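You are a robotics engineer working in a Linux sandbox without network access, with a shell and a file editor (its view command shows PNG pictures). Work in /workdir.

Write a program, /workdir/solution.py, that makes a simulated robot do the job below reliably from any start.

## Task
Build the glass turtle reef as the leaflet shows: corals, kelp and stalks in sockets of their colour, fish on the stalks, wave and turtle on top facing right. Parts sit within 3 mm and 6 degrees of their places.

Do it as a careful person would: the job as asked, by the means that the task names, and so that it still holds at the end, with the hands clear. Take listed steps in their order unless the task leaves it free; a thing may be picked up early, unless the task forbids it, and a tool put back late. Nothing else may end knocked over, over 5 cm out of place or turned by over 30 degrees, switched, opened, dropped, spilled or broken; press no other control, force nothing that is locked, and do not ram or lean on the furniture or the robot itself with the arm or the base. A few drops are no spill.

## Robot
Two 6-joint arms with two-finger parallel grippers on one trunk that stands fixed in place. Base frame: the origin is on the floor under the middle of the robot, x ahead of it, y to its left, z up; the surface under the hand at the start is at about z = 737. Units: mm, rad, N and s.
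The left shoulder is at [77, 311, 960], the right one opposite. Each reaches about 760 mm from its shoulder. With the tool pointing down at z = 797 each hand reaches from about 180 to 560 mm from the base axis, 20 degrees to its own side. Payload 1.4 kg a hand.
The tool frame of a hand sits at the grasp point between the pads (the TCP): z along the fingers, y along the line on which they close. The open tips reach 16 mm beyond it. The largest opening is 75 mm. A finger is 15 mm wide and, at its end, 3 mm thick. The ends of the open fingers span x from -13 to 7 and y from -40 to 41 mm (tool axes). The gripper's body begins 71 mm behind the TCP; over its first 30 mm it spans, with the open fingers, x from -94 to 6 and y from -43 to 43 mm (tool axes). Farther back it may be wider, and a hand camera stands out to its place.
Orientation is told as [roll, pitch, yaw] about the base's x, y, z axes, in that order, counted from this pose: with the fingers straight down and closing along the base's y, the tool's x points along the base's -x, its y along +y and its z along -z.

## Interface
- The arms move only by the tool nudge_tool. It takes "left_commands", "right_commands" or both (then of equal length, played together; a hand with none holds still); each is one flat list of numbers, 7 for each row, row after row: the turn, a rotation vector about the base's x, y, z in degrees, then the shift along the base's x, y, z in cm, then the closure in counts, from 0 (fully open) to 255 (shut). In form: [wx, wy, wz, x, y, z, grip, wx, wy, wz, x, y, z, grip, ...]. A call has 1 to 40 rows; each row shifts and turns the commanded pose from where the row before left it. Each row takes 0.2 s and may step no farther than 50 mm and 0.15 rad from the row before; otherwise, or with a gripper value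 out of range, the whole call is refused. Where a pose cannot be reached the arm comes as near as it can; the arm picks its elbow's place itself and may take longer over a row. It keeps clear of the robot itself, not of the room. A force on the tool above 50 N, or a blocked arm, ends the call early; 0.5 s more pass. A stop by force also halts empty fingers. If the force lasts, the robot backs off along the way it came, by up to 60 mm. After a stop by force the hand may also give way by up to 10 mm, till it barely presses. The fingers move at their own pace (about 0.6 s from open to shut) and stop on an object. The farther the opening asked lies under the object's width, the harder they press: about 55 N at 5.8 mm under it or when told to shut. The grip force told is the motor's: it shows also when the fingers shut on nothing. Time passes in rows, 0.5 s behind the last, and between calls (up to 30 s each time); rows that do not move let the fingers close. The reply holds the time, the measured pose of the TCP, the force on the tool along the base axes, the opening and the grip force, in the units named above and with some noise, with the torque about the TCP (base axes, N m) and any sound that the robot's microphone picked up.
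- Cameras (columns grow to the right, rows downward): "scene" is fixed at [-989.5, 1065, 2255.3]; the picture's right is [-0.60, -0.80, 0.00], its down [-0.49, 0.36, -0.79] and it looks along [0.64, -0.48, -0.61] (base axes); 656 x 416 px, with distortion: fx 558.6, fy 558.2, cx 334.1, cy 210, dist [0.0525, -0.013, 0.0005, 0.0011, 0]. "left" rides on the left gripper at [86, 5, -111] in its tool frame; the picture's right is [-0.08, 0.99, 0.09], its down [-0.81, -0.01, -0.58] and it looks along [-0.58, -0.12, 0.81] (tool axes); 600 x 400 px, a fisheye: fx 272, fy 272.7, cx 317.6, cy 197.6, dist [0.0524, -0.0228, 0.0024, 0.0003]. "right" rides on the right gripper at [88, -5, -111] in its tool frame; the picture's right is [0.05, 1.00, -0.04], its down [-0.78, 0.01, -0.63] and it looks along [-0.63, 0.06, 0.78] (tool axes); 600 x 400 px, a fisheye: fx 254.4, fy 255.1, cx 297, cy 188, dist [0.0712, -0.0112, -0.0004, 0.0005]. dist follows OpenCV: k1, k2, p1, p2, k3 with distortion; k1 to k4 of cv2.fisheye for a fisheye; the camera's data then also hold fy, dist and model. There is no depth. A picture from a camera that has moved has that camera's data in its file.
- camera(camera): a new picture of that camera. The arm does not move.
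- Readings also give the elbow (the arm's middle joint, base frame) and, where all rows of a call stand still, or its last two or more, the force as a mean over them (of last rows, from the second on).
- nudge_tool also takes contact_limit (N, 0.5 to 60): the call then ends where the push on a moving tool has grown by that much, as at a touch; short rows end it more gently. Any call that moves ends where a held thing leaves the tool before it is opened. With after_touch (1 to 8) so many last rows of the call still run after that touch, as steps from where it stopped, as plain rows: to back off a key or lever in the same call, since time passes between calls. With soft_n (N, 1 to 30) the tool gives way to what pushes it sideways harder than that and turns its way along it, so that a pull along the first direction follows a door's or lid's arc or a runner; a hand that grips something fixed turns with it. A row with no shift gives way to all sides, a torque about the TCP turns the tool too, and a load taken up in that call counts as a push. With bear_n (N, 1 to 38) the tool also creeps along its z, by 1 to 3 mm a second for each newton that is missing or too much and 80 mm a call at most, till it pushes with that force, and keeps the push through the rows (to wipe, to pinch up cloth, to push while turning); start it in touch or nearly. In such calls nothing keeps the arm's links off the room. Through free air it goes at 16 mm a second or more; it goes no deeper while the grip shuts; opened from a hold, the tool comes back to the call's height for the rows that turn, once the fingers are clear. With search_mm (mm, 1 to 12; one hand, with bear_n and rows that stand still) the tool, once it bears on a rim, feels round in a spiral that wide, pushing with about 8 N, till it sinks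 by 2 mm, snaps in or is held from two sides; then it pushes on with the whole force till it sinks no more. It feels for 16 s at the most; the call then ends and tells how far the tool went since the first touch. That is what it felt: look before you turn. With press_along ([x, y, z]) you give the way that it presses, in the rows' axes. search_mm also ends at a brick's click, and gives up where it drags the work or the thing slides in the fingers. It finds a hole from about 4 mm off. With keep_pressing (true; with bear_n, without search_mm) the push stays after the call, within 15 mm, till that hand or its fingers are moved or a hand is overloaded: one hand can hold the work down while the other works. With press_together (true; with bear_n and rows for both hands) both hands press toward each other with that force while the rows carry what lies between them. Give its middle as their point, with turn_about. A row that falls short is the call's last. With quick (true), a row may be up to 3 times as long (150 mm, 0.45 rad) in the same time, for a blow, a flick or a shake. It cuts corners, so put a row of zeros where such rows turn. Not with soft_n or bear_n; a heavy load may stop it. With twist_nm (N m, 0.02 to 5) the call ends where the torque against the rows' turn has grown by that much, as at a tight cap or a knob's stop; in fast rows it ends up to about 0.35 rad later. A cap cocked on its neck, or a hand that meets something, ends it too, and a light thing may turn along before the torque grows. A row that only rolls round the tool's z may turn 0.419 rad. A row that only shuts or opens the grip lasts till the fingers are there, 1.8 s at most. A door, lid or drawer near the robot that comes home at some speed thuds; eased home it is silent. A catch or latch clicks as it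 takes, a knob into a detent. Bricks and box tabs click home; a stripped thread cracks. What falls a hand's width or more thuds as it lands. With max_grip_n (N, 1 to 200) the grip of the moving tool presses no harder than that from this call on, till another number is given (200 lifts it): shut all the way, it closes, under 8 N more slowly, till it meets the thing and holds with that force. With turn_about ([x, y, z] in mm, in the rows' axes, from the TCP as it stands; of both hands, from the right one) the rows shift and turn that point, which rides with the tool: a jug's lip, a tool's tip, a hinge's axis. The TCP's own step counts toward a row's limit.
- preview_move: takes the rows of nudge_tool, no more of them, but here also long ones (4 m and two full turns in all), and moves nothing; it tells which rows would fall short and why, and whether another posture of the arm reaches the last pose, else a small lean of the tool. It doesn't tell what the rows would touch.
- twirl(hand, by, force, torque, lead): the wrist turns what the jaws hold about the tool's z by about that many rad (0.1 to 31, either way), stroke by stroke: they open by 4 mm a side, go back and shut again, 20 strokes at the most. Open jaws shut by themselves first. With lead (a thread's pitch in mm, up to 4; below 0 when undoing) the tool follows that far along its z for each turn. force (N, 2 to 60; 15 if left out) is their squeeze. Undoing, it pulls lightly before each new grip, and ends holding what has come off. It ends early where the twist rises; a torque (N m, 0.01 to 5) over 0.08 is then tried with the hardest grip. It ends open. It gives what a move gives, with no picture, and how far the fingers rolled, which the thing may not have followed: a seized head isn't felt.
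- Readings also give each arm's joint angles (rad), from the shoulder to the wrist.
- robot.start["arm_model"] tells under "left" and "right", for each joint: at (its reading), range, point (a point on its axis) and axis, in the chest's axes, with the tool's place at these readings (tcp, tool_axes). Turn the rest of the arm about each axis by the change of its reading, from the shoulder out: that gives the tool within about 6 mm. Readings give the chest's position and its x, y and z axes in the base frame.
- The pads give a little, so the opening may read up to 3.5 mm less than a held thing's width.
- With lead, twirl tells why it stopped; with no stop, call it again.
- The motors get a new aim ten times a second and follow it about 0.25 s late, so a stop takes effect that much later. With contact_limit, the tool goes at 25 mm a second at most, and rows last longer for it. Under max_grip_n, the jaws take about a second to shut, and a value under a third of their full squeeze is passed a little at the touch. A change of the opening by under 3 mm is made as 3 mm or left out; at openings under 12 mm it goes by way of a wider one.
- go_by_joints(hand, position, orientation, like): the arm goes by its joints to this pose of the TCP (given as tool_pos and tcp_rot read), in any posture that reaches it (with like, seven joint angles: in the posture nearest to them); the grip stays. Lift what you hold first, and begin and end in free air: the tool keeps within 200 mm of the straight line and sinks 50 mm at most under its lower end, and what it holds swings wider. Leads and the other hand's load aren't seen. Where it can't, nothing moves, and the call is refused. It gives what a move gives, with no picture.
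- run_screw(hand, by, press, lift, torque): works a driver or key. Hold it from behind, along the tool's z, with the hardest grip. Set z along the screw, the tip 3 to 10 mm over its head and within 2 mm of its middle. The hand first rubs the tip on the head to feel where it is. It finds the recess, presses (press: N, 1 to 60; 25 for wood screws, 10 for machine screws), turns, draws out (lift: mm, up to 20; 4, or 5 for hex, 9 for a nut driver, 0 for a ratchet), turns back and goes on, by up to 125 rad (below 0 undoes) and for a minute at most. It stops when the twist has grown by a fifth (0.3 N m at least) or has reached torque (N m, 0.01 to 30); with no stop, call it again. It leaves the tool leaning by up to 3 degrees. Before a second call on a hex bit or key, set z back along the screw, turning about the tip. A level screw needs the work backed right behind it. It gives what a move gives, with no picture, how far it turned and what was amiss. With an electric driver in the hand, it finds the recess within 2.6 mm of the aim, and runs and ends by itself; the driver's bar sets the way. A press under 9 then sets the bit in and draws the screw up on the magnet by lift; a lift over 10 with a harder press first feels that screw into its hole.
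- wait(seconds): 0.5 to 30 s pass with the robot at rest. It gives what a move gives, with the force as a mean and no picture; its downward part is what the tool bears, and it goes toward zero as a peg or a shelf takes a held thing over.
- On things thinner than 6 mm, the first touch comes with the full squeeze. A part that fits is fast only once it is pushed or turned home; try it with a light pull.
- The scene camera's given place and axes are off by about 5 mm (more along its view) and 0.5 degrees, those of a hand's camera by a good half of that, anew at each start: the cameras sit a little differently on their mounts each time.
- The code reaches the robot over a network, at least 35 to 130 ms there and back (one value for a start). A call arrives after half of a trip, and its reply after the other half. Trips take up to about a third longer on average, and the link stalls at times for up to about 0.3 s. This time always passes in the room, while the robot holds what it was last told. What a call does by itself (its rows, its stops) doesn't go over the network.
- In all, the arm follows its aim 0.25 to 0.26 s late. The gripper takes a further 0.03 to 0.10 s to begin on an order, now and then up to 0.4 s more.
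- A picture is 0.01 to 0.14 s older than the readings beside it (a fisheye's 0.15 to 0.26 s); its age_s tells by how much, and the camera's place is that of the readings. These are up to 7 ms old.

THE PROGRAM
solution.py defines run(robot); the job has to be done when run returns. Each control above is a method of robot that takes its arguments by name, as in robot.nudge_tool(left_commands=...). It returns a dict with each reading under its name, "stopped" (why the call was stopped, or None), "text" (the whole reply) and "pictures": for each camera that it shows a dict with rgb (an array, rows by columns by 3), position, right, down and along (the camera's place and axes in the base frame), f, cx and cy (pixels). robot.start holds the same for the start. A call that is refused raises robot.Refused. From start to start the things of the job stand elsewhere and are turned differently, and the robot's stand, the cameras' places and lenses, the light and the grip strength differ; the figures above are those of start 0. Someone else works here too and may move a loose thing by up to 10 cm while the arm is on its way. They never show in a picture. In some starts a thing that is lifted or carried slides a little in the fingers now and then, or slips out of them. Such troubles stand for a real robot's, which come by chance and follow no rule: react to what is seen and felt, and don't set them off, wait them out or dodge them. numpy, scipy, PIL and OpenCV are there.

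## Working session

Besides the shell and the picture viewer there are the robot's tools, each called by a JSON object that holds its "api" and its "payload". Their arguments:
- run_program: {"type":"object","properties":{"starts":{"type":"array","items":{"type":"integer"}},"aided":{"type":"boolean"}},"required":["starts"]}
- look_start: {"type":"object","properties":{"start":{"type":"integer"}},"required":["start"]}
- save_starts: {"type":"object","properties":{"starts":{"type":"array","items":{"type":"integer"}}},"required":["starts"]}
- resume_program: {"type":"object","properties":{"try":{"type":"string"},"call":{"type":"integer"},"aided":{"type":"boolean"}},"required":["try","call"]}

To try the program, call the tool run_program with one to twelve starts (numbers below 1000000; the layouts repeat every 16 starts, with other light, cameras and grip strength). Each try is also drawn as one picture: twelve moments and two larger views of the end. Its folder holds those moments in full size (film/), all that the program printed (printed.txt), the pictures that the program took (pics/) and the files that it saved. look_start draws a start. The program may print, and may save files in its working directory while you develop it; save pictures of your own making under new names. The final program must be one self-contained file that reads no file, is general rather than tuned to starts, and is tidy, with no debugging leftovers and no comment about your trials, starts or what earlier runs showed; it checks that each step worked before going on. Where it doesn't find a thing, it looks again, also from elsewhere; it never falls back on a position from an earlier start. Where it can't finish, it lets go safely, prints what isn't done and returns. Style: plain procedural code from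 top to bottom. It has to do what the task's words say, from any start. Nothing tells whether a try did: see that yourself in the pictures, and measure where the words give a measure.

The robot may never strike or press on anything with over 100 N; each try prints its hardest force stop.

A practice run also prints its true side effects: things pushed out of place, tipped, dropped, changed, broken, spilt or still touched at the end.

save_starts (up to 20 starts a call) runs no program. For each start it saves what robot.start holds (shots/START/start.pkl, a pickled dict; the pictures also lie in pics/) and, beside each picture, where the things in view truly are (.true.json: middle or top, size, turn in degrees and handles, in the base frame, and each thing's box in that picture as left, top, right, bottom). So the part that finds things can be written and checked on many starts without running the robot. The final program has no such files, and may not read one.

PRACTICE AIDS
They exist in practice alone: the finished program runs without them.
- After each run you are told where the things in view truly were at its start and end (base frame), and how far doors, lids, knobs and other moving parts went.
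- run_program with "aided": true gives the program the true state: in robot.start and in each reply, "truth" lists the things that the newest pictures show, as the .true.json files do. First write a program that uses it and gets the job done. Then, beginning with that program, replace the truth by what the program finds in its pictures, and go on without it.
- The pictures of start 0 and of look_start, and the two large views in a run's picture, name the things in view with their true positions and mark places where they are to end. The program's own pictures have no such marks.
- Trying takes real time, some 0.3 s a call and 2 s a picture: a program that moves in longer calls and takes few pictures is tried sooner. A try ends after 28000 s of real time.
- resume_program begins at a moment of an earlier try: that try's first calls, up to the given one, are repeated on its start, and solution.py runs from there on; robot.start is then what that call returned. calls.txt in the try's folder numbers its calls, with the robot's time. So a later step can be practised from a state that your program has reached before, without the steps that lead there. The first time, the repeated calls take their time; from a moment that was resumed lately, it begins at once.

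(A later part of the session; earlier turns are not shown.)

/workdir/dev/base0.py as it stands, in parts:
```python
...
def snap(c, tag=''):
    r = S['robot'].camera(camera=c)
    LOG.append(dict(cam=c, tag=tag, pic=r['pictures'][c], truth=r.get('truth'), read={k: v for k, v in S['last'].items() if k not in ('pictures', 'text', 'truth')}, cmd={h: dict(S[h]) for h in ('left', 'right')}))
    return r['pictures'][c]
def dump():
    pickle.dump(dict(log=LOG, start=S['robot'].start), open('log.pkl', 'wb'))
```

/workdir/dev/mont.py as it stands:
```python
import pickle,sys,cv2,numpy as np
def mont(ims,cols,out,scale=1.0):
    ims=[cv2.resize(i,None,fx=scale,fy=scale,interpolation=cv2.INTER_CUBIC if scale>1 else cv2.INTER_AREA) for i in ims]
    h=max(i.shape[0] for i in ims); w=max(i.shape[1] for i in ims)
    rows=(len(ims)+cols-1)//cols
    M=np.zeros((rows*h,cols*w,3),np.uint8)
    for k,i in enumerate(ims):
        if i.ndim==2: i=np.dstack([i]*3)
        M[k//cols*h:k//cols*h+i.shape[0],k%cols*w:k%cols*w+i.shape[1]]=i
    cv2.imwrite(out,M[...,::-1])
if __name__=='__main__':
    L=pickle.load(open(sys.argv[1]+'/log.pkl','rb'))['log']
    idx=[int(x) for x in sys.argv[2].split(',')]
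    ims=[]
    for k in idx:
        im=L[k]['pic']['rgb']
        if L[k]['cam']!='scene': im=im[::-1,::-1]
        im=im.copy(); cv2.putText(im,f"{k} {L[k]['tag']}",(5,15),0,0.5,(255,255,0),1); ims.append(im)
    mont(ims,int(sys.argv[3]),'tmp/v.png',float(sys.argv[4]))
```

View /workdir/tmp/v2.png

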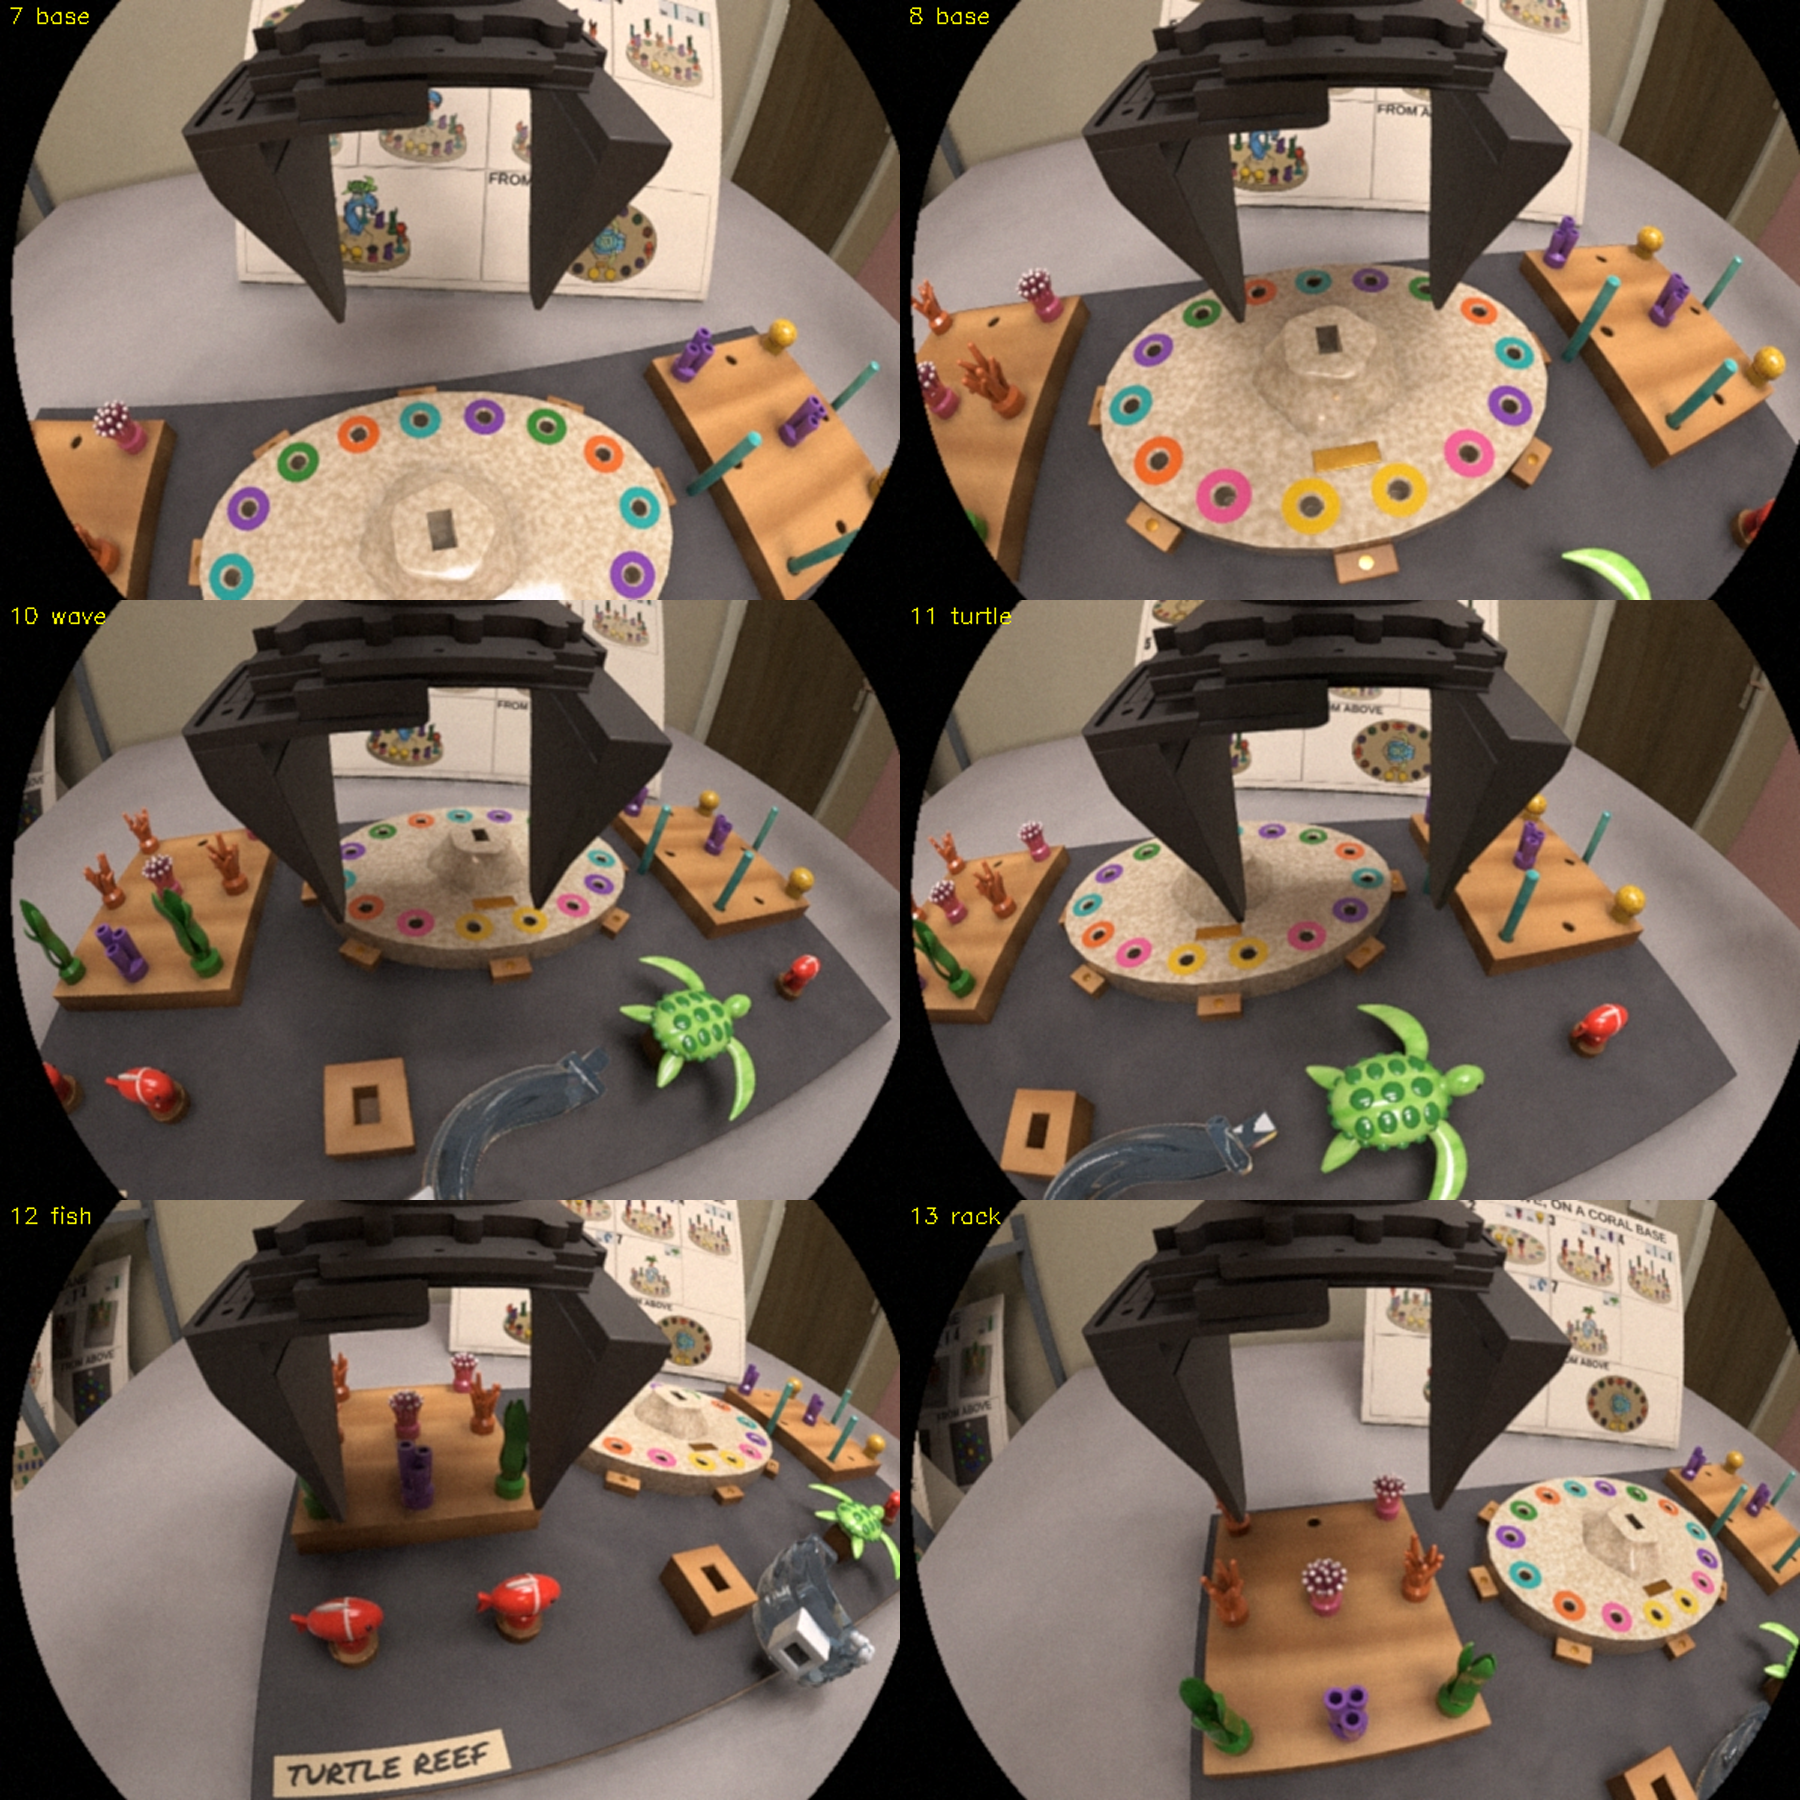

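View /workdir/tmp/v.png

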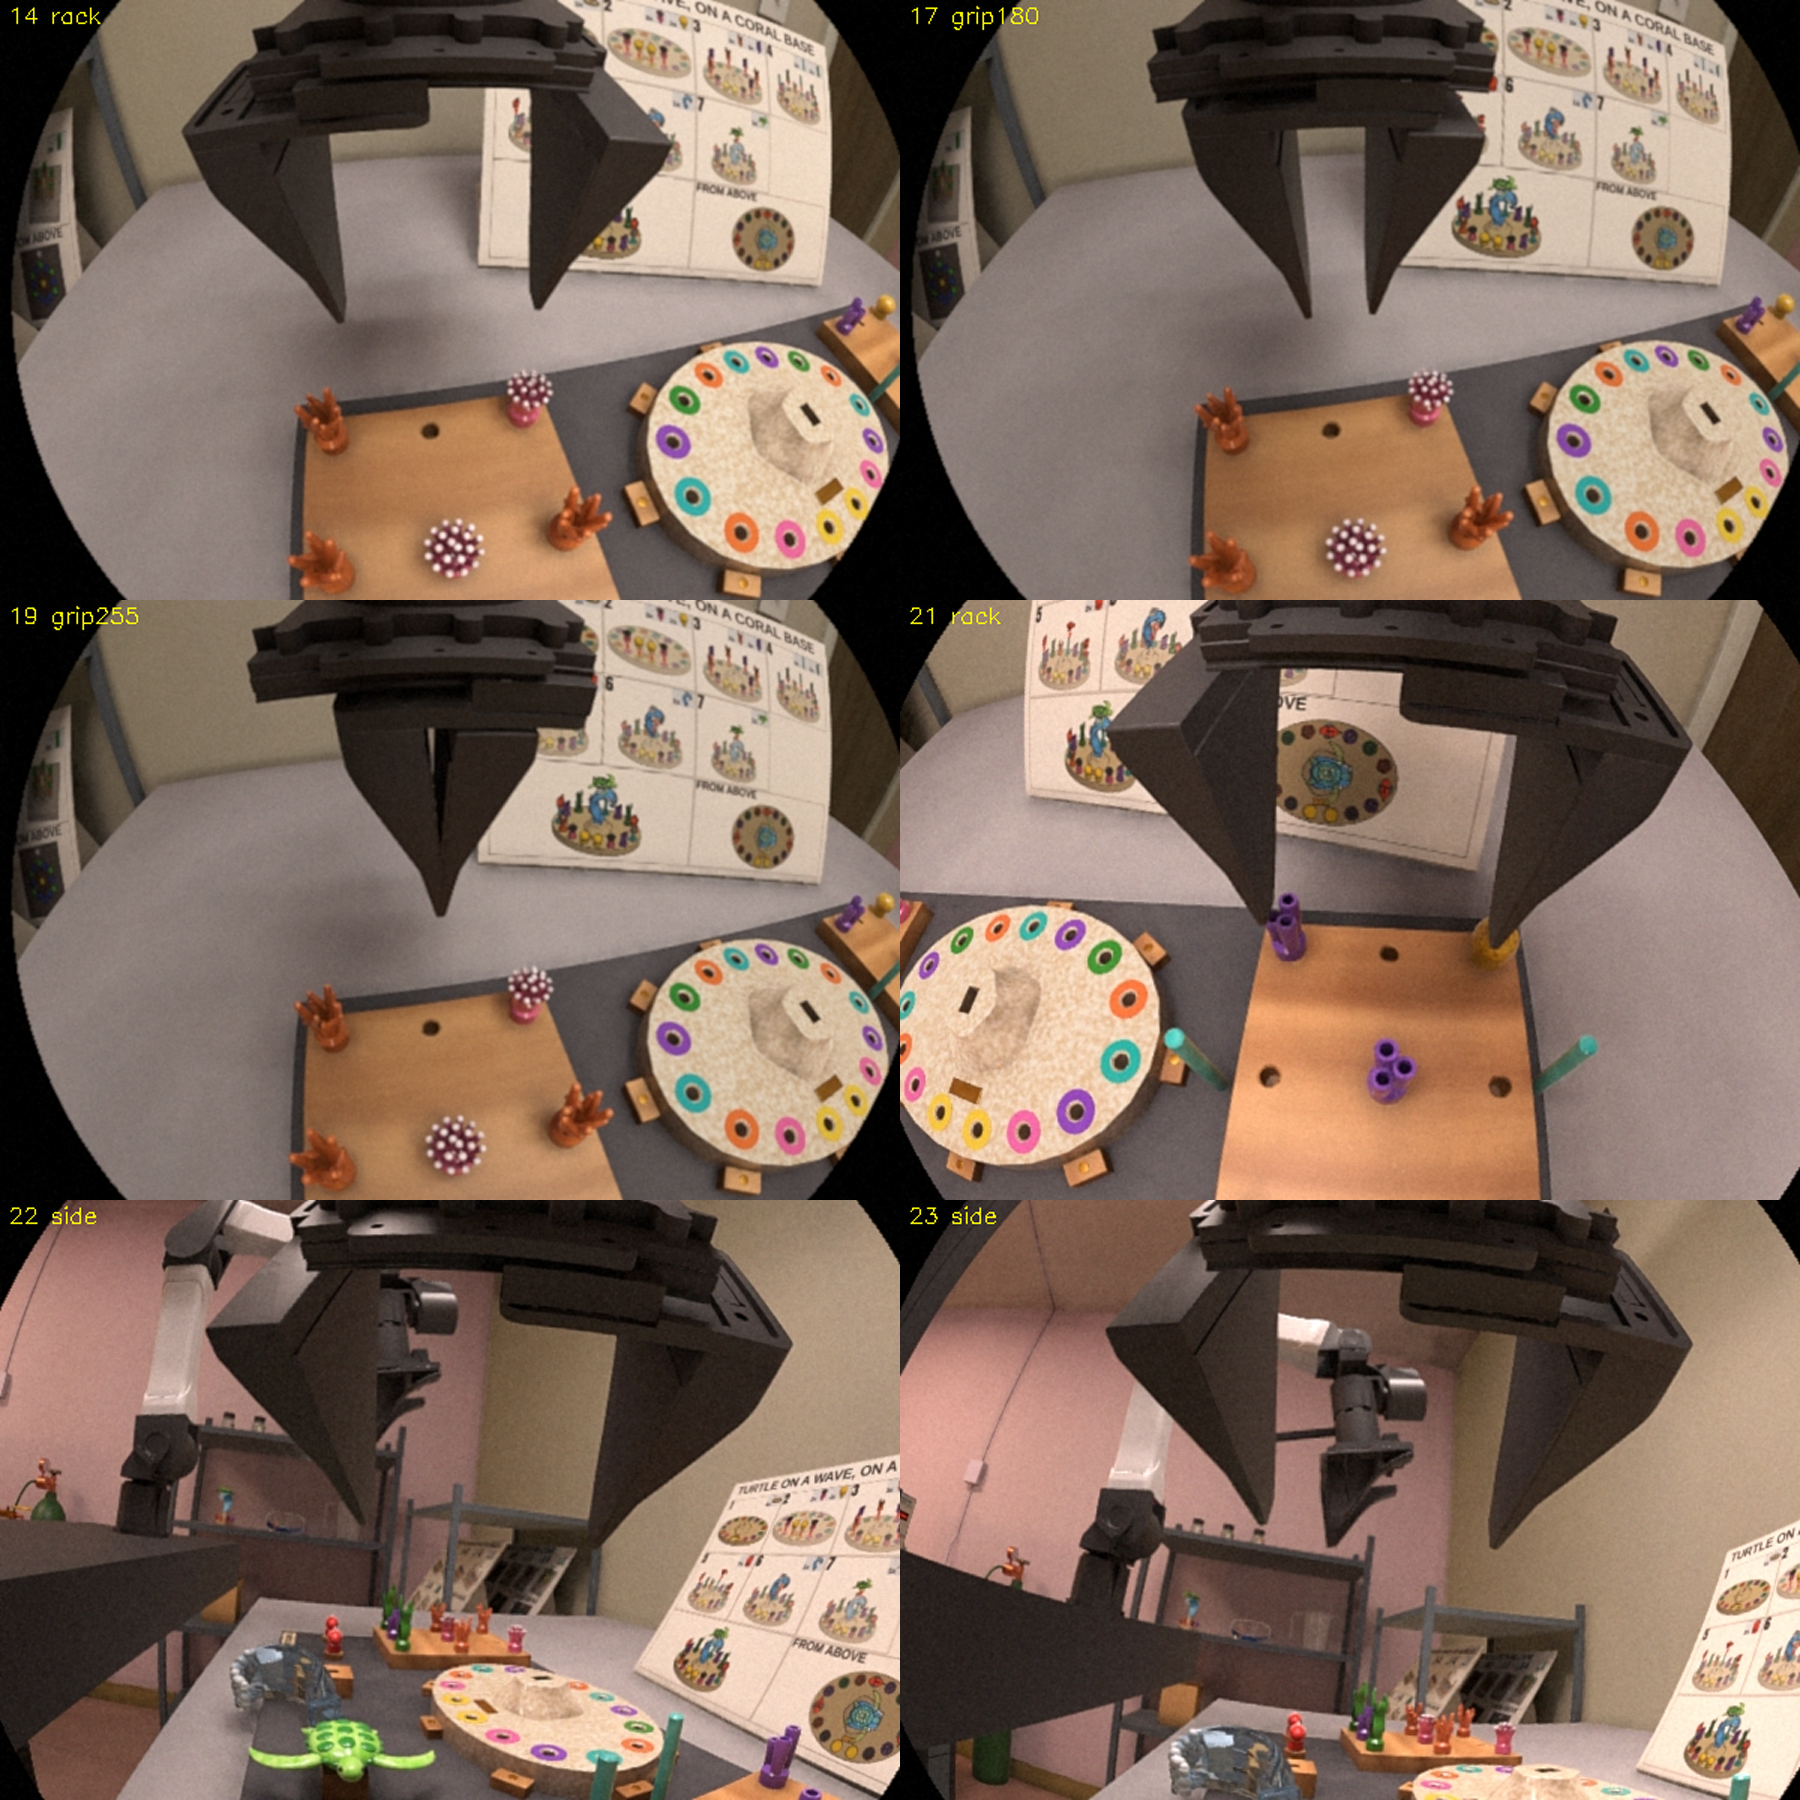

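```bash
cd /workdir; cat > dev/kin0.py <<'EOF'
import numpy as np
from scipy.spatial.transform import Rotation as Rot
J=[0,1,3,4,5,6]
def rot(v):
    a=np.sqrt(v[0]*v[0]+v[1]*v[1]+v[2]*v[2])
    K=np.array([[0,-v[2],v[1]],[v[2],0,-v[0]],[-v[1],v[0],0.]])
    if a<1e-9: return np.eye(3)+K
    return np.eye(3)+np.sin(a)/a*K+(1-np.cos(a))/a/a*K@K
def fk(m,q,full=False):
    R=np.eye(3); t=np.array([0,0,960.]); A=[];P=[]
    for k,j in enumerate(J):
        a=np.array(m['axis'][j]); a=a/np.linalg.norm(a); p=np.array(m['point'][j])
        A.append(R@a); P.append(R@p+t)
        Q=rot(a*(q[k]-m['at'][j])); t=t+R@(p-Q@p); R=R@Q
    T=Rot.from_matrix(np.array(m['tool_axes']).T).as_matrix()
    if full: return R@np.array(m['tcp'])+t,R@T,np.array(A),np.array(P)
    return R@np.array(m['tcp'])+t,R@T
EOF
python3 - <<'EOF'
import pickle,sys,json,os
sys.path.insert(0,'dev')
from kin0 import *
np.set_printoptions(precision=2,suppress=True,linewidth=150)
D=pickle.load(open('runs/005_start1/log.pkl','rb'))
DOWN=np.diag([-1.,1,-1])
for l in D['log'][1::3]:
    h=l['cam']; r=l['read']
    p,R=fk(D['start']['arm_model'][h],np.array(r[h+'_joint angles'])[J])
    Rm=Rot.from_euler('xyz',r[h+'_tcp_rot']).as_matrix()@DOWN
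    c=l['pic']; Rc=np.array([c['right'],c['down'],c['along']]).T
    print(h,p-r[h+'_tool_pos'],np.degrees(Rot.from_matrix(R@Rm.T).as_rotvec()), Rm.T@(c['position']-r[h+'_tool_pos']), np.degrees(Rot.from_matrix(Rm.T@Rc).as_rotvec()), r[h+'_opening'])
for s in (0,1,2):
  st=pickle.load(open(f'shots/{s}/start.pkl','rb'))
  for h in ('left','right'):
    p,R,A,P=fk(st['arm_model'][h],[0,0,np.pi/2,0,np.pi/2,0],True)
    print(s,h,p,R.ravel()); print(P.ravel())
    if s==0: print(A.ravel())
# board
from scipy.optimize import least_squares
ss=[s for s in list(range(16))+[21] if os.path.exists(f'shots/{s}')]
H=np.array([(x,y) for x in (-66,0,66) for y in (-265,-215,-165,165,215,265)],float)
out={}
for s in ss:
    T=json.load(open(f'shots/{s}/pics/000_scene.true.json'))['things']
    P=np.array([t['centre'][:2] for t in T if t['name'] not in('fish stalk','little fish')])
    best=None
    def loc(v,P):
        c,si=np.cos(v[2]),np.sin(v[2]); return (P-v[:2])@np.array([[c,-si],[si,c]])/v[3]
    def res(v):
        L=loc(v,P); d=L[:,None]-H[None]; k=(d**2).sum(2).argmin(1); return (L-H[k]).ravel()
    for a in np.arange(-.4,.4,.05):
        for dy in (-100,-80,-60,-40):
          for dx in(-20,0,20):
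            r=least_squares(res,[P[:,0].mean()+dx-dy*np.sin(a),P[:,1].mean()+dy,a,1],bounds=([-1e3,-1e3,-1,.93],[1e3,1e3,1,1.07]),max_nfev=8)
            if best is None or r.cost<best.cost: best=r
    v=best.x; out[s]=v.tolist()
    print(s,v[:2],round(np.degrees(v[2]),1),round(v[3],3),round(best.cost,1),T[0]['foot_top_z'][0],'fish',loc(v,np.array(T[-1]['centre'][:2])),round(T[-1]['yaw']-np.degrees(v[2]),1),'stalks',[ (loc(v,np.array(t['centre'][:2])).round().tolist(),t['foot_top_z'][0]-T[0]['foot_top_z'][0],t['tilt']) for t in T if t['name']=='fish stalk'])
json.dump(out,open('dev/boards.json','w'))
EOF
```

```text
left [ 0.18 -0.08  0.17] [-0.07 -0.08  0.07] [  85.8     3.53 -106.48] [-24.58 -31.99  92.11] 75.0
left [0.16 0.21 0.05] [-0.03  0.    0.  ] [  85.61    3.65 -106.4 ] [-24.46 -31.99  92.1 ] 75.0
left [ 0.08  0.2  -0.23] [ 0.02 -0.07  0.  ] [  86.07    3.92 -105.68] [-24.49 -31.94  92.18] 75.0
left [ 0.19 -0.13 -0.21] [ 0.02  0.03 -0.04] [  85.42    3.62 -106.43] [-24.45 -31.94  92.17] 75.0
left [-0.26 -0.04 -0.18] [ 0.11  0.04 -0.1 ] [  85.7     3.52 -106.42] [-24.55 -31.98  92.19] 75.0
left [0.45 0.02 0.34] [-0.03 -0.06  0.13] [  85.58    3.49 -106.69] [-24.56 -31.96  92.07] 40.0
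left [-0.03  0.48  0.11] [-0.01 -0.01  0.13] [  85.71    3.72 -106.28] [-24.53 -31.98  92.07] 0.0
right [0.33 0.12 0.26] [ 0.02 -0.07 -0.04] [  78.2    -2.29 -105.53] [-27.05 -23.97  80.41] 75.0
0 left [ 565.29  299.91 1239.99] [ 0.  0.  1.  0.  1. -0. -1.  0.  0.]
[  60.    300.    919.1    80.02  299.94  960.     80.    299.94 1224.01  324.99  299.96 1283.98  398.95  300.   1323.47  434.29  299.99 1284.02]
[ 0.  0. -1.  0.  1.  0.  0.  1. -0.  0.  1.  0. -0.  0.  1. -1.  0.  0.]
0 right [ 565.29 -300.   1240.07] [ 0. -0.  1.  0.  1.  0. -1.  0.  0.]
[  60.   -300.    919.1    80.   -299.97  960.     79.96 -299.92 1224.03  324.96 -299.91 1284.02  398.95 -300.01 1323.58  434.26 -300.01 1284.  ]
[ 0.  0.  1. -0.  1.  0. -0.  1.  0. -0.  1. -0.  0.  0. -1.  1.  0.  0.]
1 left [ 565.35  299.96 1240.01] [-0.  0.  1. -0.  1. -0. -1. -0. -0.]
[  60.    300.    919.1    80.01  300.02  960.     79.98  300.01 1223.95  324.97  299.91 1284.02  398.97  299.97 1323.54  434.27  299.96 1284.09]
1 right [ 565.31 -299.98 1240.01] [ 0. -0.  1. -0.  1.  0. -1. -0.  0.]
[  60.   -300.    919.1    80.01 -299.94  960.     80.03 -299.98 1224.02  325.   -299.96 1284.01  398.96 -299.97 1323.49  434.3  -299.99 1283.98]
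2 left [ 565.33  300.03 1239.97] [ 0. -0.  1.  0.  1.  0. -1.  0.  0.]
[  60.    300.    919.1    80.01  299.97  960.     79.94  299.97 1224.01  325.03  300.01 1284.01  399.02  300.04 1323.46  434.33  300.04 1283.98]
2 right [ 565.2  -300.02 1240.05] [-0.  0.  1.  0.  1. -0. -1.  0. -0.]
[  60.   -300.    919.1    80.02 -299.99  960.     79.96 -299.92 1224.04  324.94 -299.98 1283.97  398.89 -300.02 1323.52  434.25 -300.03 1284.  ]
0 [514.86  76.51] 12.9 1.017 0.9 756.0 fish [-136.55  252.77] -89.9 stalks [([-0.0, -265.0], -2.0, 0), ([-11.0, -139.0], -5.0, 0), ([-69.0, -139.0], -5.0, 0)]
1 [438.58  49.15] 0.6 0.979 1.4 763.0 fish [-136.63  252.61] -89.6 stalks [([2.0, -286.0], -5.0, 0), ([-2.0, -139.0], -5.0, 0), ([-66.0, -165.0], -2.0, 0)]
2 [443.2   -2.34] 3.2 0.992 1.2 754.0 fish [-136.39  252.45] -90.2 stalks [([-0.0, -265.0], -2.0, 0), ([1.0, -165.0], -2.0, 0), ([-88.0, -169.0], -5.0, 0)]
3 [451.62  67.47] 2.0 1.007 1.3 763.0 fish [-136.85  252.65] -90.0 stalks [([0.0, -265.0], -1.0, 0), ([-16.0, -145.0], -4.0, 0), ([-66.0, -165.0], -1.0, 0)]
4 [488.21 198.1 ] 9.9 0.99 1.5 751.0 fish [-136.77  252.4 ] -89.9 stalks [([-0.0, -265.0], -2.0, 0), ([-0.0, -164.0], -2.0, 0), ([-62.0, -143.0], -5.0, 0)]
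6 [ 411.27 -134.32] -10.5 0.984 1.2 750.0 fish [-137.19  252.79] -90.5 stalks [([0.0, -264.0], -2.0, 0), ([9.0, -146.0], -5.0, 0), ([-66.0, -165.0], -2.0, 0)]
7 [ 421.93 -136.14] -10.5 1.01 1.6 755.0 fish [-137.25  252.57] -89.5 stalks [([-0.0, -265.0], -2.0, 0), ([0.0, -165.0], -2.0, 0), ([-87.0, -152.0], -5.0, 0)]
8 [537.46 -69.43] -7.8 1.01 1.3 763.0 fish [-136.21  252.63] -90.2 stalks [([-0.0, -265.0], -2.0, 0), ([6.0, -141.0], -4.0, 0), ([-80.0, -143.0], -4.0, 0)]
9 [414.97 121.43] 0.8 0.988 1.0 766.0 fish [-136.36  252.54] -89.8 stalks [([-0.0, -265.0], -2.0, 0), ([-0.0, -164.0], -2.0, 0), ([-66.0, -165.0], -2.0, 0)]
10 [544.76   2.71] 0.4 1.059 1.0 753.0 fish [-136.84  252.53] -90.4 stalks [([0.0, -265.0], -2.0, 0), ([7.0, -142.0], -5.0, 0), ([-66.0, -166.0], -2.0, 0)]
11 [426.94  -0.89] 1.7 0.998 1.4 768.0 fish [-136.76  252.72] -89.7 stalks [([0.0, -265.0], -2.0, 0), ([15.0, -143.0], -5.0, 0), ([-66.0, -165.0], -2.0, 0)]
12 [530.8  105.91] 12.2 1.008 1.0 759.0 fish [-136.9   252.98] -100.2 stalks [([-0.0, -265.0], -2.0, 0), ([-0.0, -165.0], -2.0, 0), ([-85.0, -165.0], -5.0, 0)]
13 [408.46  36.27] 5.1 1.028 0.8 766.0 fish [-136.19  252.92] -90.1 stalks [([-0.0, -265.0], -2.0, 0), ([-0.0, -164.0], -2.0, 0), ([-88.0, -156.0], -4.0, 0)]
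14 [408.79 -70.31] -4.2 1.032 1.1 754.0 fish [-136.68  252.7 ] -89.8 stalks [([1.0, -284.0], -5.0, 0), ([-0.0, -165.0], -2.0, 0), ([-87.0, -178.0], -5.0, 0)]
15 [518.57 151.49] 4.0 1.027 0.9 753.0 fish [-137.09  253.01] -90.0 stalks [([-0.0, -265.0], -2.0, 0), ([-0.0, -165.0], -2.0, 0), ([-66.0, -165.0], -2.0, 0)]
21 [ 449.77 -144.39] -12.9 0.993 1.3 757.0 fish [-136.21  252.36] -90.1 stalks [([0.0, -265.0], -2.0, 0), ([-0.0, -165.0], -2.0, 0), ([-66.0, -165.0], -2.0, 0)]
```

```bash
cd /workdir; mkdir -p src; cat > src/a_geom.py <<'EOF'
import cv2
import numpy as np
from scipy import ndimage
from scipy.optimize import least_squares
from scipy.spatial.transform import Rotation

# ---------------------------------------------------------------- poses (4 x 4, mm)

HANDS = ("left", "right")
DOWN = np.diag([-1.0, 1.0, -1.0])
EX, EY, EZ = np.eye(3)


def unit(v):
    return v / (np.linalg.norm(v, axis=-1, keepdims=True) + 1e-12)


def turn(vector):
    return cv2.Rodrigues(np.array(vector, float))[0]


def turn_vector(matrix):
    return Rotation.from_matrix(matrix).as_rotvec()


def pose(axes=None, place=(0, 0, 0)):
    axes = np.eye(3) if axes is None else np.asarray(axes)
    place = np.asarray(place, float)
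    out = np.zeros(np.broadcast_shapes(axes.shape[:-2], place.shape[:-1]) + (4, 4))
    out[..., :3, :3] = axes
    out[..., :3, 3] = place
    out[..., 3, 3] = 1
    return out


def inverse(t):
    return np.linalg.inv(t)


def apply(t, points):
    return np.asarray(points, float) @ t[:3, :3].T + t[:3, 3]


def shifted(t, by):
    out = np.array(t)
    out[..., :3, 3] += by
    return out


def nudged(t, step):
    """The pose turned about its own origin by step[:3] and shifted by step[3:], both in outer axes."""
    return pose(turn(step[:3]) @ t[:3, :3], t[:3, 3] + step[3:6])


def difference(a, b):
    """The step that nudges b into a."""
    return np.r_[turn_vector(a[:3, :3] @ b[:3, :3].T), a[:3, 3] - b[:3, 3]]


def wrap(angle):
    return (angle + np.pi) % (2 * np.pi) - np.pi


def tool_axes(yaw, lean):
    """Fingers that close on a level line and lean from straight down toward the heading yaw."""
    yaw, lean = np.broadcast_arrays(np.asarray(yaw, float), np.asarray(lean, float))
    y = np.stack([-np.sin(yaw), np.cos(yaw), 0 * yaw], -1)
    z = np.stack([np.cos(yaw) * np.sin(lean), np.sin(yaw) * np.sin(lean), -np.cos(lean)], -1)
    return np.stack([np.cross(y, z), y, z], -1)


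# ---------------------------------------------------------------- the arms

ARM_FOOT = {"left": np.array([60.0, 300.0, 960.0]), "right": np.array([60.0, -300.0, 960.0])}
LINKS = np.array([[0, 0, 0], [20, 0, 0], [0, 0, 264], [-60, 0, 245], [0, 0, 74], [0, 0, 0], [44, 0, 166.3]], float)
AXES = np.array([EZ, EY, EY, EY, -EX, EZ])
JOINT_LOW = np.array([-2.0, -1.45, 0.45, -1.47, -1.45, -1.98])
JOINT_HIGH = np.array([2.0, 1.98, 2.95, 1.47, 1.45, 1.98])


def arm_chain(hand, q):
    """The tool's pose, and each joint's point and axis."""
    axes, place, points, directions = np.eye(3), ARM_FOOT[hand], [], []
    for j in range(6):
        place = place + axes @ LINKS[j]
        points.append(place)
        directions.append(axes @ AXES[j])
        axes = axes @ turn(AXES[j] * q[j])
    return pose(axes, place + axes @ LINKS[6]), np.array(points), np.array(directions)


def arm_joints(hand, t):
    """Joint angles for tool poses, and how far (rad) they stay inside their ranges; below 0 is out of reach."""
    x, z = t[..., :3, 0], t[..., :3, 2]
    wrist = t[..., :3, 3] - LINKS[6, 0] * x - LINKS[6, 2] * z - ARM_FOOT[hand]
    q1 = np.arctan2(wrist[..., 1], wrist[..., 0])
    out = np.stack([np.cos(q1), np.sin(q1), 0 * q1], -1)
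    side = np.cross(EZ, out)
    slope = np.arctan2((z * out).sum(-1), z[..., 2]) % (2 * np.pi)
    q5 = np.arcsin(np.clip((z * side).sum(-1), -1, 1))
    ahead = np.hypot(wrist[..., 0], wrist[..., 1]) - LINKS[1, 0] - LINKS[4, 2] * np.sin(slope)
    up = wrist[..., 2] - LINKS[4, 2] * np.cos(slope)
    upper, fore = LINKS[2, 2], np.linalg.norm(LINKS[3])
    cosine = (ahead ** 2 + up ** 2 - upper ** 2 - fore ** 2) / (2 * upper * fore)
    bend = np.arccos(np.clip(cosine, -1, 1))
    q2 = np.arctan2(ahead, up) - np.arctan2(fore * np.sin(bend), upper + fore * np.cos(bend))
    q3 = bend - np.arctan2(LINKS[3, 0], LINKS[3, 2])
    x0 = out * np.cos(slope)[..., None] - EZ * np.sin(slope)[..., None]
    q6 = np.arctan2((np.cross(x0, x) * z).sum(-1), (x0 * x).sum(-1))
    q = np.stack([q1, q2, q3, slope - q2 - q3, q5, q6], -1)
    room = np.minimum(q - JOINT_LOW, JOINT_HIGH - q).min(-1) - np.maximum(cosine - 1, 0)
    return q, room


# ---------------------------------------------------------------- cameras


def camera_pose(picture):
    axes = np.column_stack([picture["right"], picture["down"], picture["along"]])
    return pose(Rotation.from_matrix(axes).as_matrix(), picture["position"])


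def project(lens, points):
    """Pixels of points given in the camera's axes."""
    k = lens["dist"]
    x, y, z = points[..., 0], points[..., 1], points[..., 2]
    if lens["model"] == "fisheye":
        r = np.hypot(x, y) + 1e-9
        angle = np.minimum(np.arctan2(r, z), 1.7)
        a2 = angle * angle
        gain = angle * (1 + a2 * (k[0] + a2 * (k[1] + a2 * (k[2] + a2 * k[3])))) / r
        u, v = x * gain, y * gain
    else:
        x, y = x / np.maximum(z, 1), y / np.maximum(z, 1)
        r2 = np.minimum(x * x + y * y, 1.5)
        gain = 1 + r2 * (k[0] + r2 * (k[1] + r2 * k[4]))
        u = x * gain + 2 * k[2] * x * y + k[3] * (r2 + 2 * x * x)
        v = y * gain + k[2] * (r2 + 2 * y * y) + 2 * k[3] * x * y
    return np.stack([lens["f"] * u + lens["cx"], lens["fy"] * v + lens["cy"]], -1)


def rays(lens, pixels):
    """Unit directions, in the camera's axes, through pixels of a fisheye."""
    k = lens["dist"]
    pixels = np.asarray(pixels, float)
    u, v = (pixels[..., 0] - lens["cx"]) / lens["f"], (pixels[..., 1] - lens["cy"]) / lens["fy"]
    r = np.hypot(u, v) + 1e-9
    angle = r
    for _ in range(8):
        a2 = angle * angle
        angle = r / (1 + a2 * (k[0] + a2 * (k[1] + a2 * (k[2] + a2 * k[3]))))
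    return np.stack([u / r * np.sin(angle), v / r * np.sin(angle), np.cos(angle)], -1)


def sample(image, pixels):
    """The image between its pixels; 0 outside."""
    flat = np.asarray(pixels, np.float32).reshape(-1, 2)
    count = len(flat)
    grid = np.zeros((count // 512 + 1, 512, 2), np.float32)
    grid.reshape(-1, 2)[:count] = flat
    values = cv2.remap(image, grid, None, cv2.INTER_LINEAR)
    return values.reshape((-1,) + image.shape[2:])[:count].reshape(np.shape(pixels)[:-1] + image.shape[2:])
EOF
cat > dev/t_ik.py <<'EOF'
import sys,pickle,json; sys.path[:0]=['src','dev']
from a_geom import *
import kin0
from mont import mont
np.set_printoptions(precision=3,suppress=True,linewidth=150)
st=pickle.load(open('shots/1/start.pkl','rb'))
rng=np.random.default_rng(0)
for h in HANDS:
  for k in range(2):
    q=rng.uniform(JOINT_LOW*.5+.1,JOINT_HIGH*.6)
    sg=-1 if h=='left' else 1
    p,R=kin0.fk(st['arm_model'][h],[sg*q[0],q[1],q[2],q[3],np.pi/2-sg*q[4],sg*q[5]])
    T=arm_chain(h,q)[0]
    print(difference(T,pose(R,p)),arm_joints(h,T)[0]-q)
B=json.load(open('dev/boards.json'))
s=6; st=pickle.load(open(f'shots/{s}/start.pkl','rb')); b=B[str(s)]
pic=st['pictures']['scene']; C=camera_pose(pic)
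Tb=pose(turn([0,0,b[2]]),[b[0],b[1],745.5])
xs=np.arange(110,-230,-.4); ys=np.arange(320,-320,-.4)
X,Y=np.meshgrid(xs,ys,indexing='ij')
P=np.stack([X,Y,np.where(X>-95,16,0)],-1)*b[3]
im=sample(pic['rgb'],project(pic,apply(inverse(C)@Tb,P))).copy()
for x in range(-200,101,50): 
    r=int((110-x)/.4); im[r,::4]=255; cv2.putText(im,str(x),(0,r),0,.5,(255,255,0))
for y in range(-300,301,50): 
    r=int((320-y)/.4); im[::4,r]=255; cv2.putText(im,str(y),(r,12),0,.5,(255,255,0))
mont([im],1,'tmp/v.png')
EOF
python3 dev/t_ik.py
```

```text
[-0.    -0.     0.     0.149 -0.046  0.028] [-3.142  0.029  0.049  0.645 -1.182 -3.142]
[ 0.    -0.     0.    -0.045  0.042  0.029] [ 0.  0. -0.  0.  0.  0.]
[-0.     0.    -0.     0.019 -0.017 -0.011] [-0.  0. -0.  0.  0.  0.]
[ 0.     0.    -0.    -0.02  -0.007  0.001] [-0.  0. -0.  0. -0.  0.]
```

View /workdir/tmp/v.png

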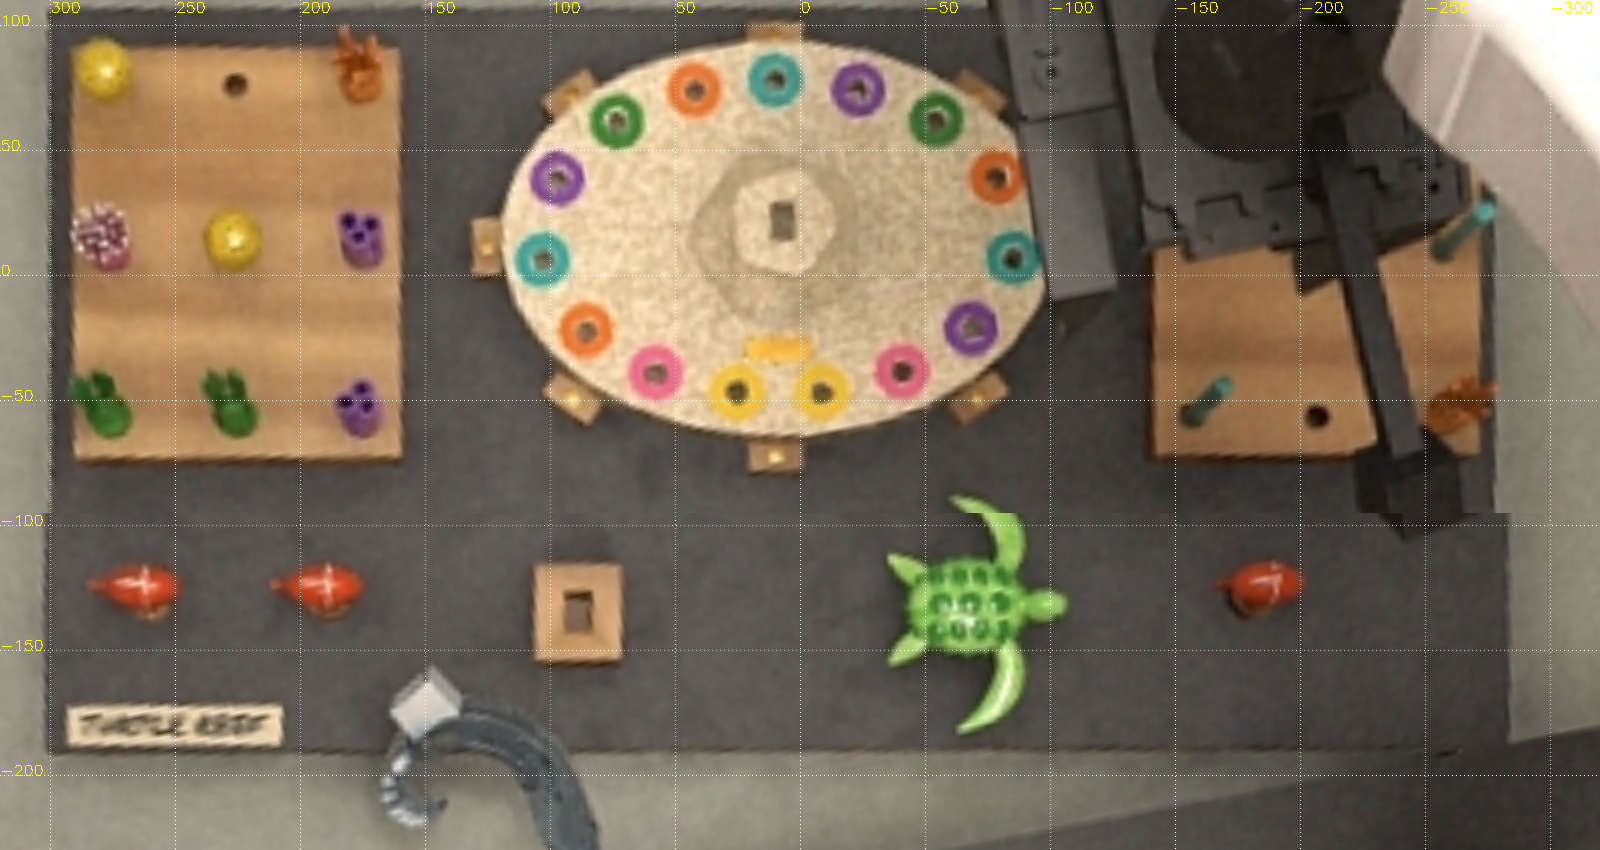

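```bash
cd /workdir; cat > dev/base1.py <<'EOF'

import pickle, json, time
S = {}
LOG = []
def read_pose(r, h):
    return pose(Rotation.from_euler('xyz', r[h+'_tcp_rot']).as_matrix() @ DOWN, r[h+'_tool_pos'])
def begin(robot):
    S['robot'] = robot; S['last'] = robot.start
    for h in HANDS:
        S[h] = dict(T=read_pose(robot.start, h), grip=0)
    B = json.load(open('/workdir/dev/boards.json'))
    t0 = robot.start['truth'][0]
    for s, b in B.items():
        t = json.load(open(f'/workdir/shots/{s}/pics/000_scene.true.json'))['things'][0]
        if np.allclose(t['centre'], t0['centre'], atol=1.5):
            S['B'] = pose(turn([0, 0, b[2]]), [b[0], b[1], t['foot_top_z'][0]-4.7]); S['scale'] = b[3]; S['start'] = s
def go(h, T=None, grip=None, settle=1, **kw):
    a = S[h]
    T = a['T'] if T is None else T
    grip = a['grip'] if grip is None else grip
    q0, _ = arm_joints(h, a['T']); q1, room = arm_joints(h, T)
    if room < 0: print('unreachable', T[:3, 3]); return None
    d = difference(T, a['T'])
    n = int(max(1, np.ceil(np.linalg.norm(d[3:])/30), np.ceil(np.linalg.norm(d[:3])/0.11)))
    path = np.array([nudged(a['T'], d*k/n) for k in range(n+1)])
    if arm_joints(h, path)[1].min() < -0.03:
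        n = int(n*1.4)+1
        path = [arm_chain(h, q0+(q1-q0)*k/n)[0] for k in range(n+1)]
    rows = []
    for u, v in zip(path, path[1:]):
        d = difference(v, u); rows += list(np.degrees(d[:3]))+list(d[3:]/10)+[grip]
    rows += ([0]*6+[grip])*settle
    r = S['robot'].nudge_tool(**{h+'_commands': [float(x) for x in rows]}, **kw)
    a.update(T=T, grip=grip); S['last'] = r
    e = difference(read_pose(r, h), T)
    if r['stopped'] or np.linalg.norm(e[3:]) > 5 or np.linalg.norm(e[:3]) > .04:
        print('go', h, T[:3, 3].round(), 'err', e.round(2), r['stopped'], r[h+'_joint angles']); a['T'] = read_pose(r, h)
    return r
def snap(c, tag=''):
    r = S['robot'].camera(camera=c)
    LOG.append(dict(cam=c, tag=tag, pic=r['pictures'][c], truth=r.get('truth'), read={k: v for k, v in S['last'].items() if k not in ('pictures', 'text', 'truth')}, cmd={h: dict(S[h]) for h in ('left', 'right')}))
    return r['pictures'][c]
def dump():
    pickle.dump(dict(log=LOG, start=S['robot'].start, B=S['B'], scale=S['scale']), open('log.pkl', 'wb'))
PARK = {'left': pose(DOWN, [270, 400, 1010]), 'right': pose(DOWN, [270, -400, 1010])}
EOF
cat src/a_geom.py dev/base1.py > solution.py; cat >> solution.py <<'EOF'
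def run(robot):
    begin(robot)
    rng = np.random.default_rng(1)
    for h in HANDS: go(h, PARK[h])
    snap('scene')
    for h in HANDS:
        n = 0
        while n < 36:
            p = apply(S['B'], [rng.uniform(-110, 50), rng.uniform(-130, 260)*(1 if h == 'left' else -1), rng.uniform(110, 170)])
            d = p-ARM_FOOT[h]
            R = tool_axes(np.arctan2(d[1], d[0])+rng.uniform(-1.5, 1.5), rng.uniform(-0.3, 0.8)) @ turn([rng.normal()*.1, 0, 0])
            T = pose(R, p)
            if arm_joints(h, T)[1] < 0.05 or apply(T, [100, 0, -110])[0] < 210: continue
            n += 1
            go(h, T, grip=rng.choice([0, 120, 255])); snap(h, 'cal')
            if n % 12 == 0:
                for dd in ([15,0,0],[-15,0,0],[0,15,0],[0,-15,0],[0,0,15],[0,0,-8]):
                    go(h, shifted(T, dd)); go(h, T); snap(h, 'back')
        go(h, PARK[h])
    dump()
EOF
```

```text
(no output)
```

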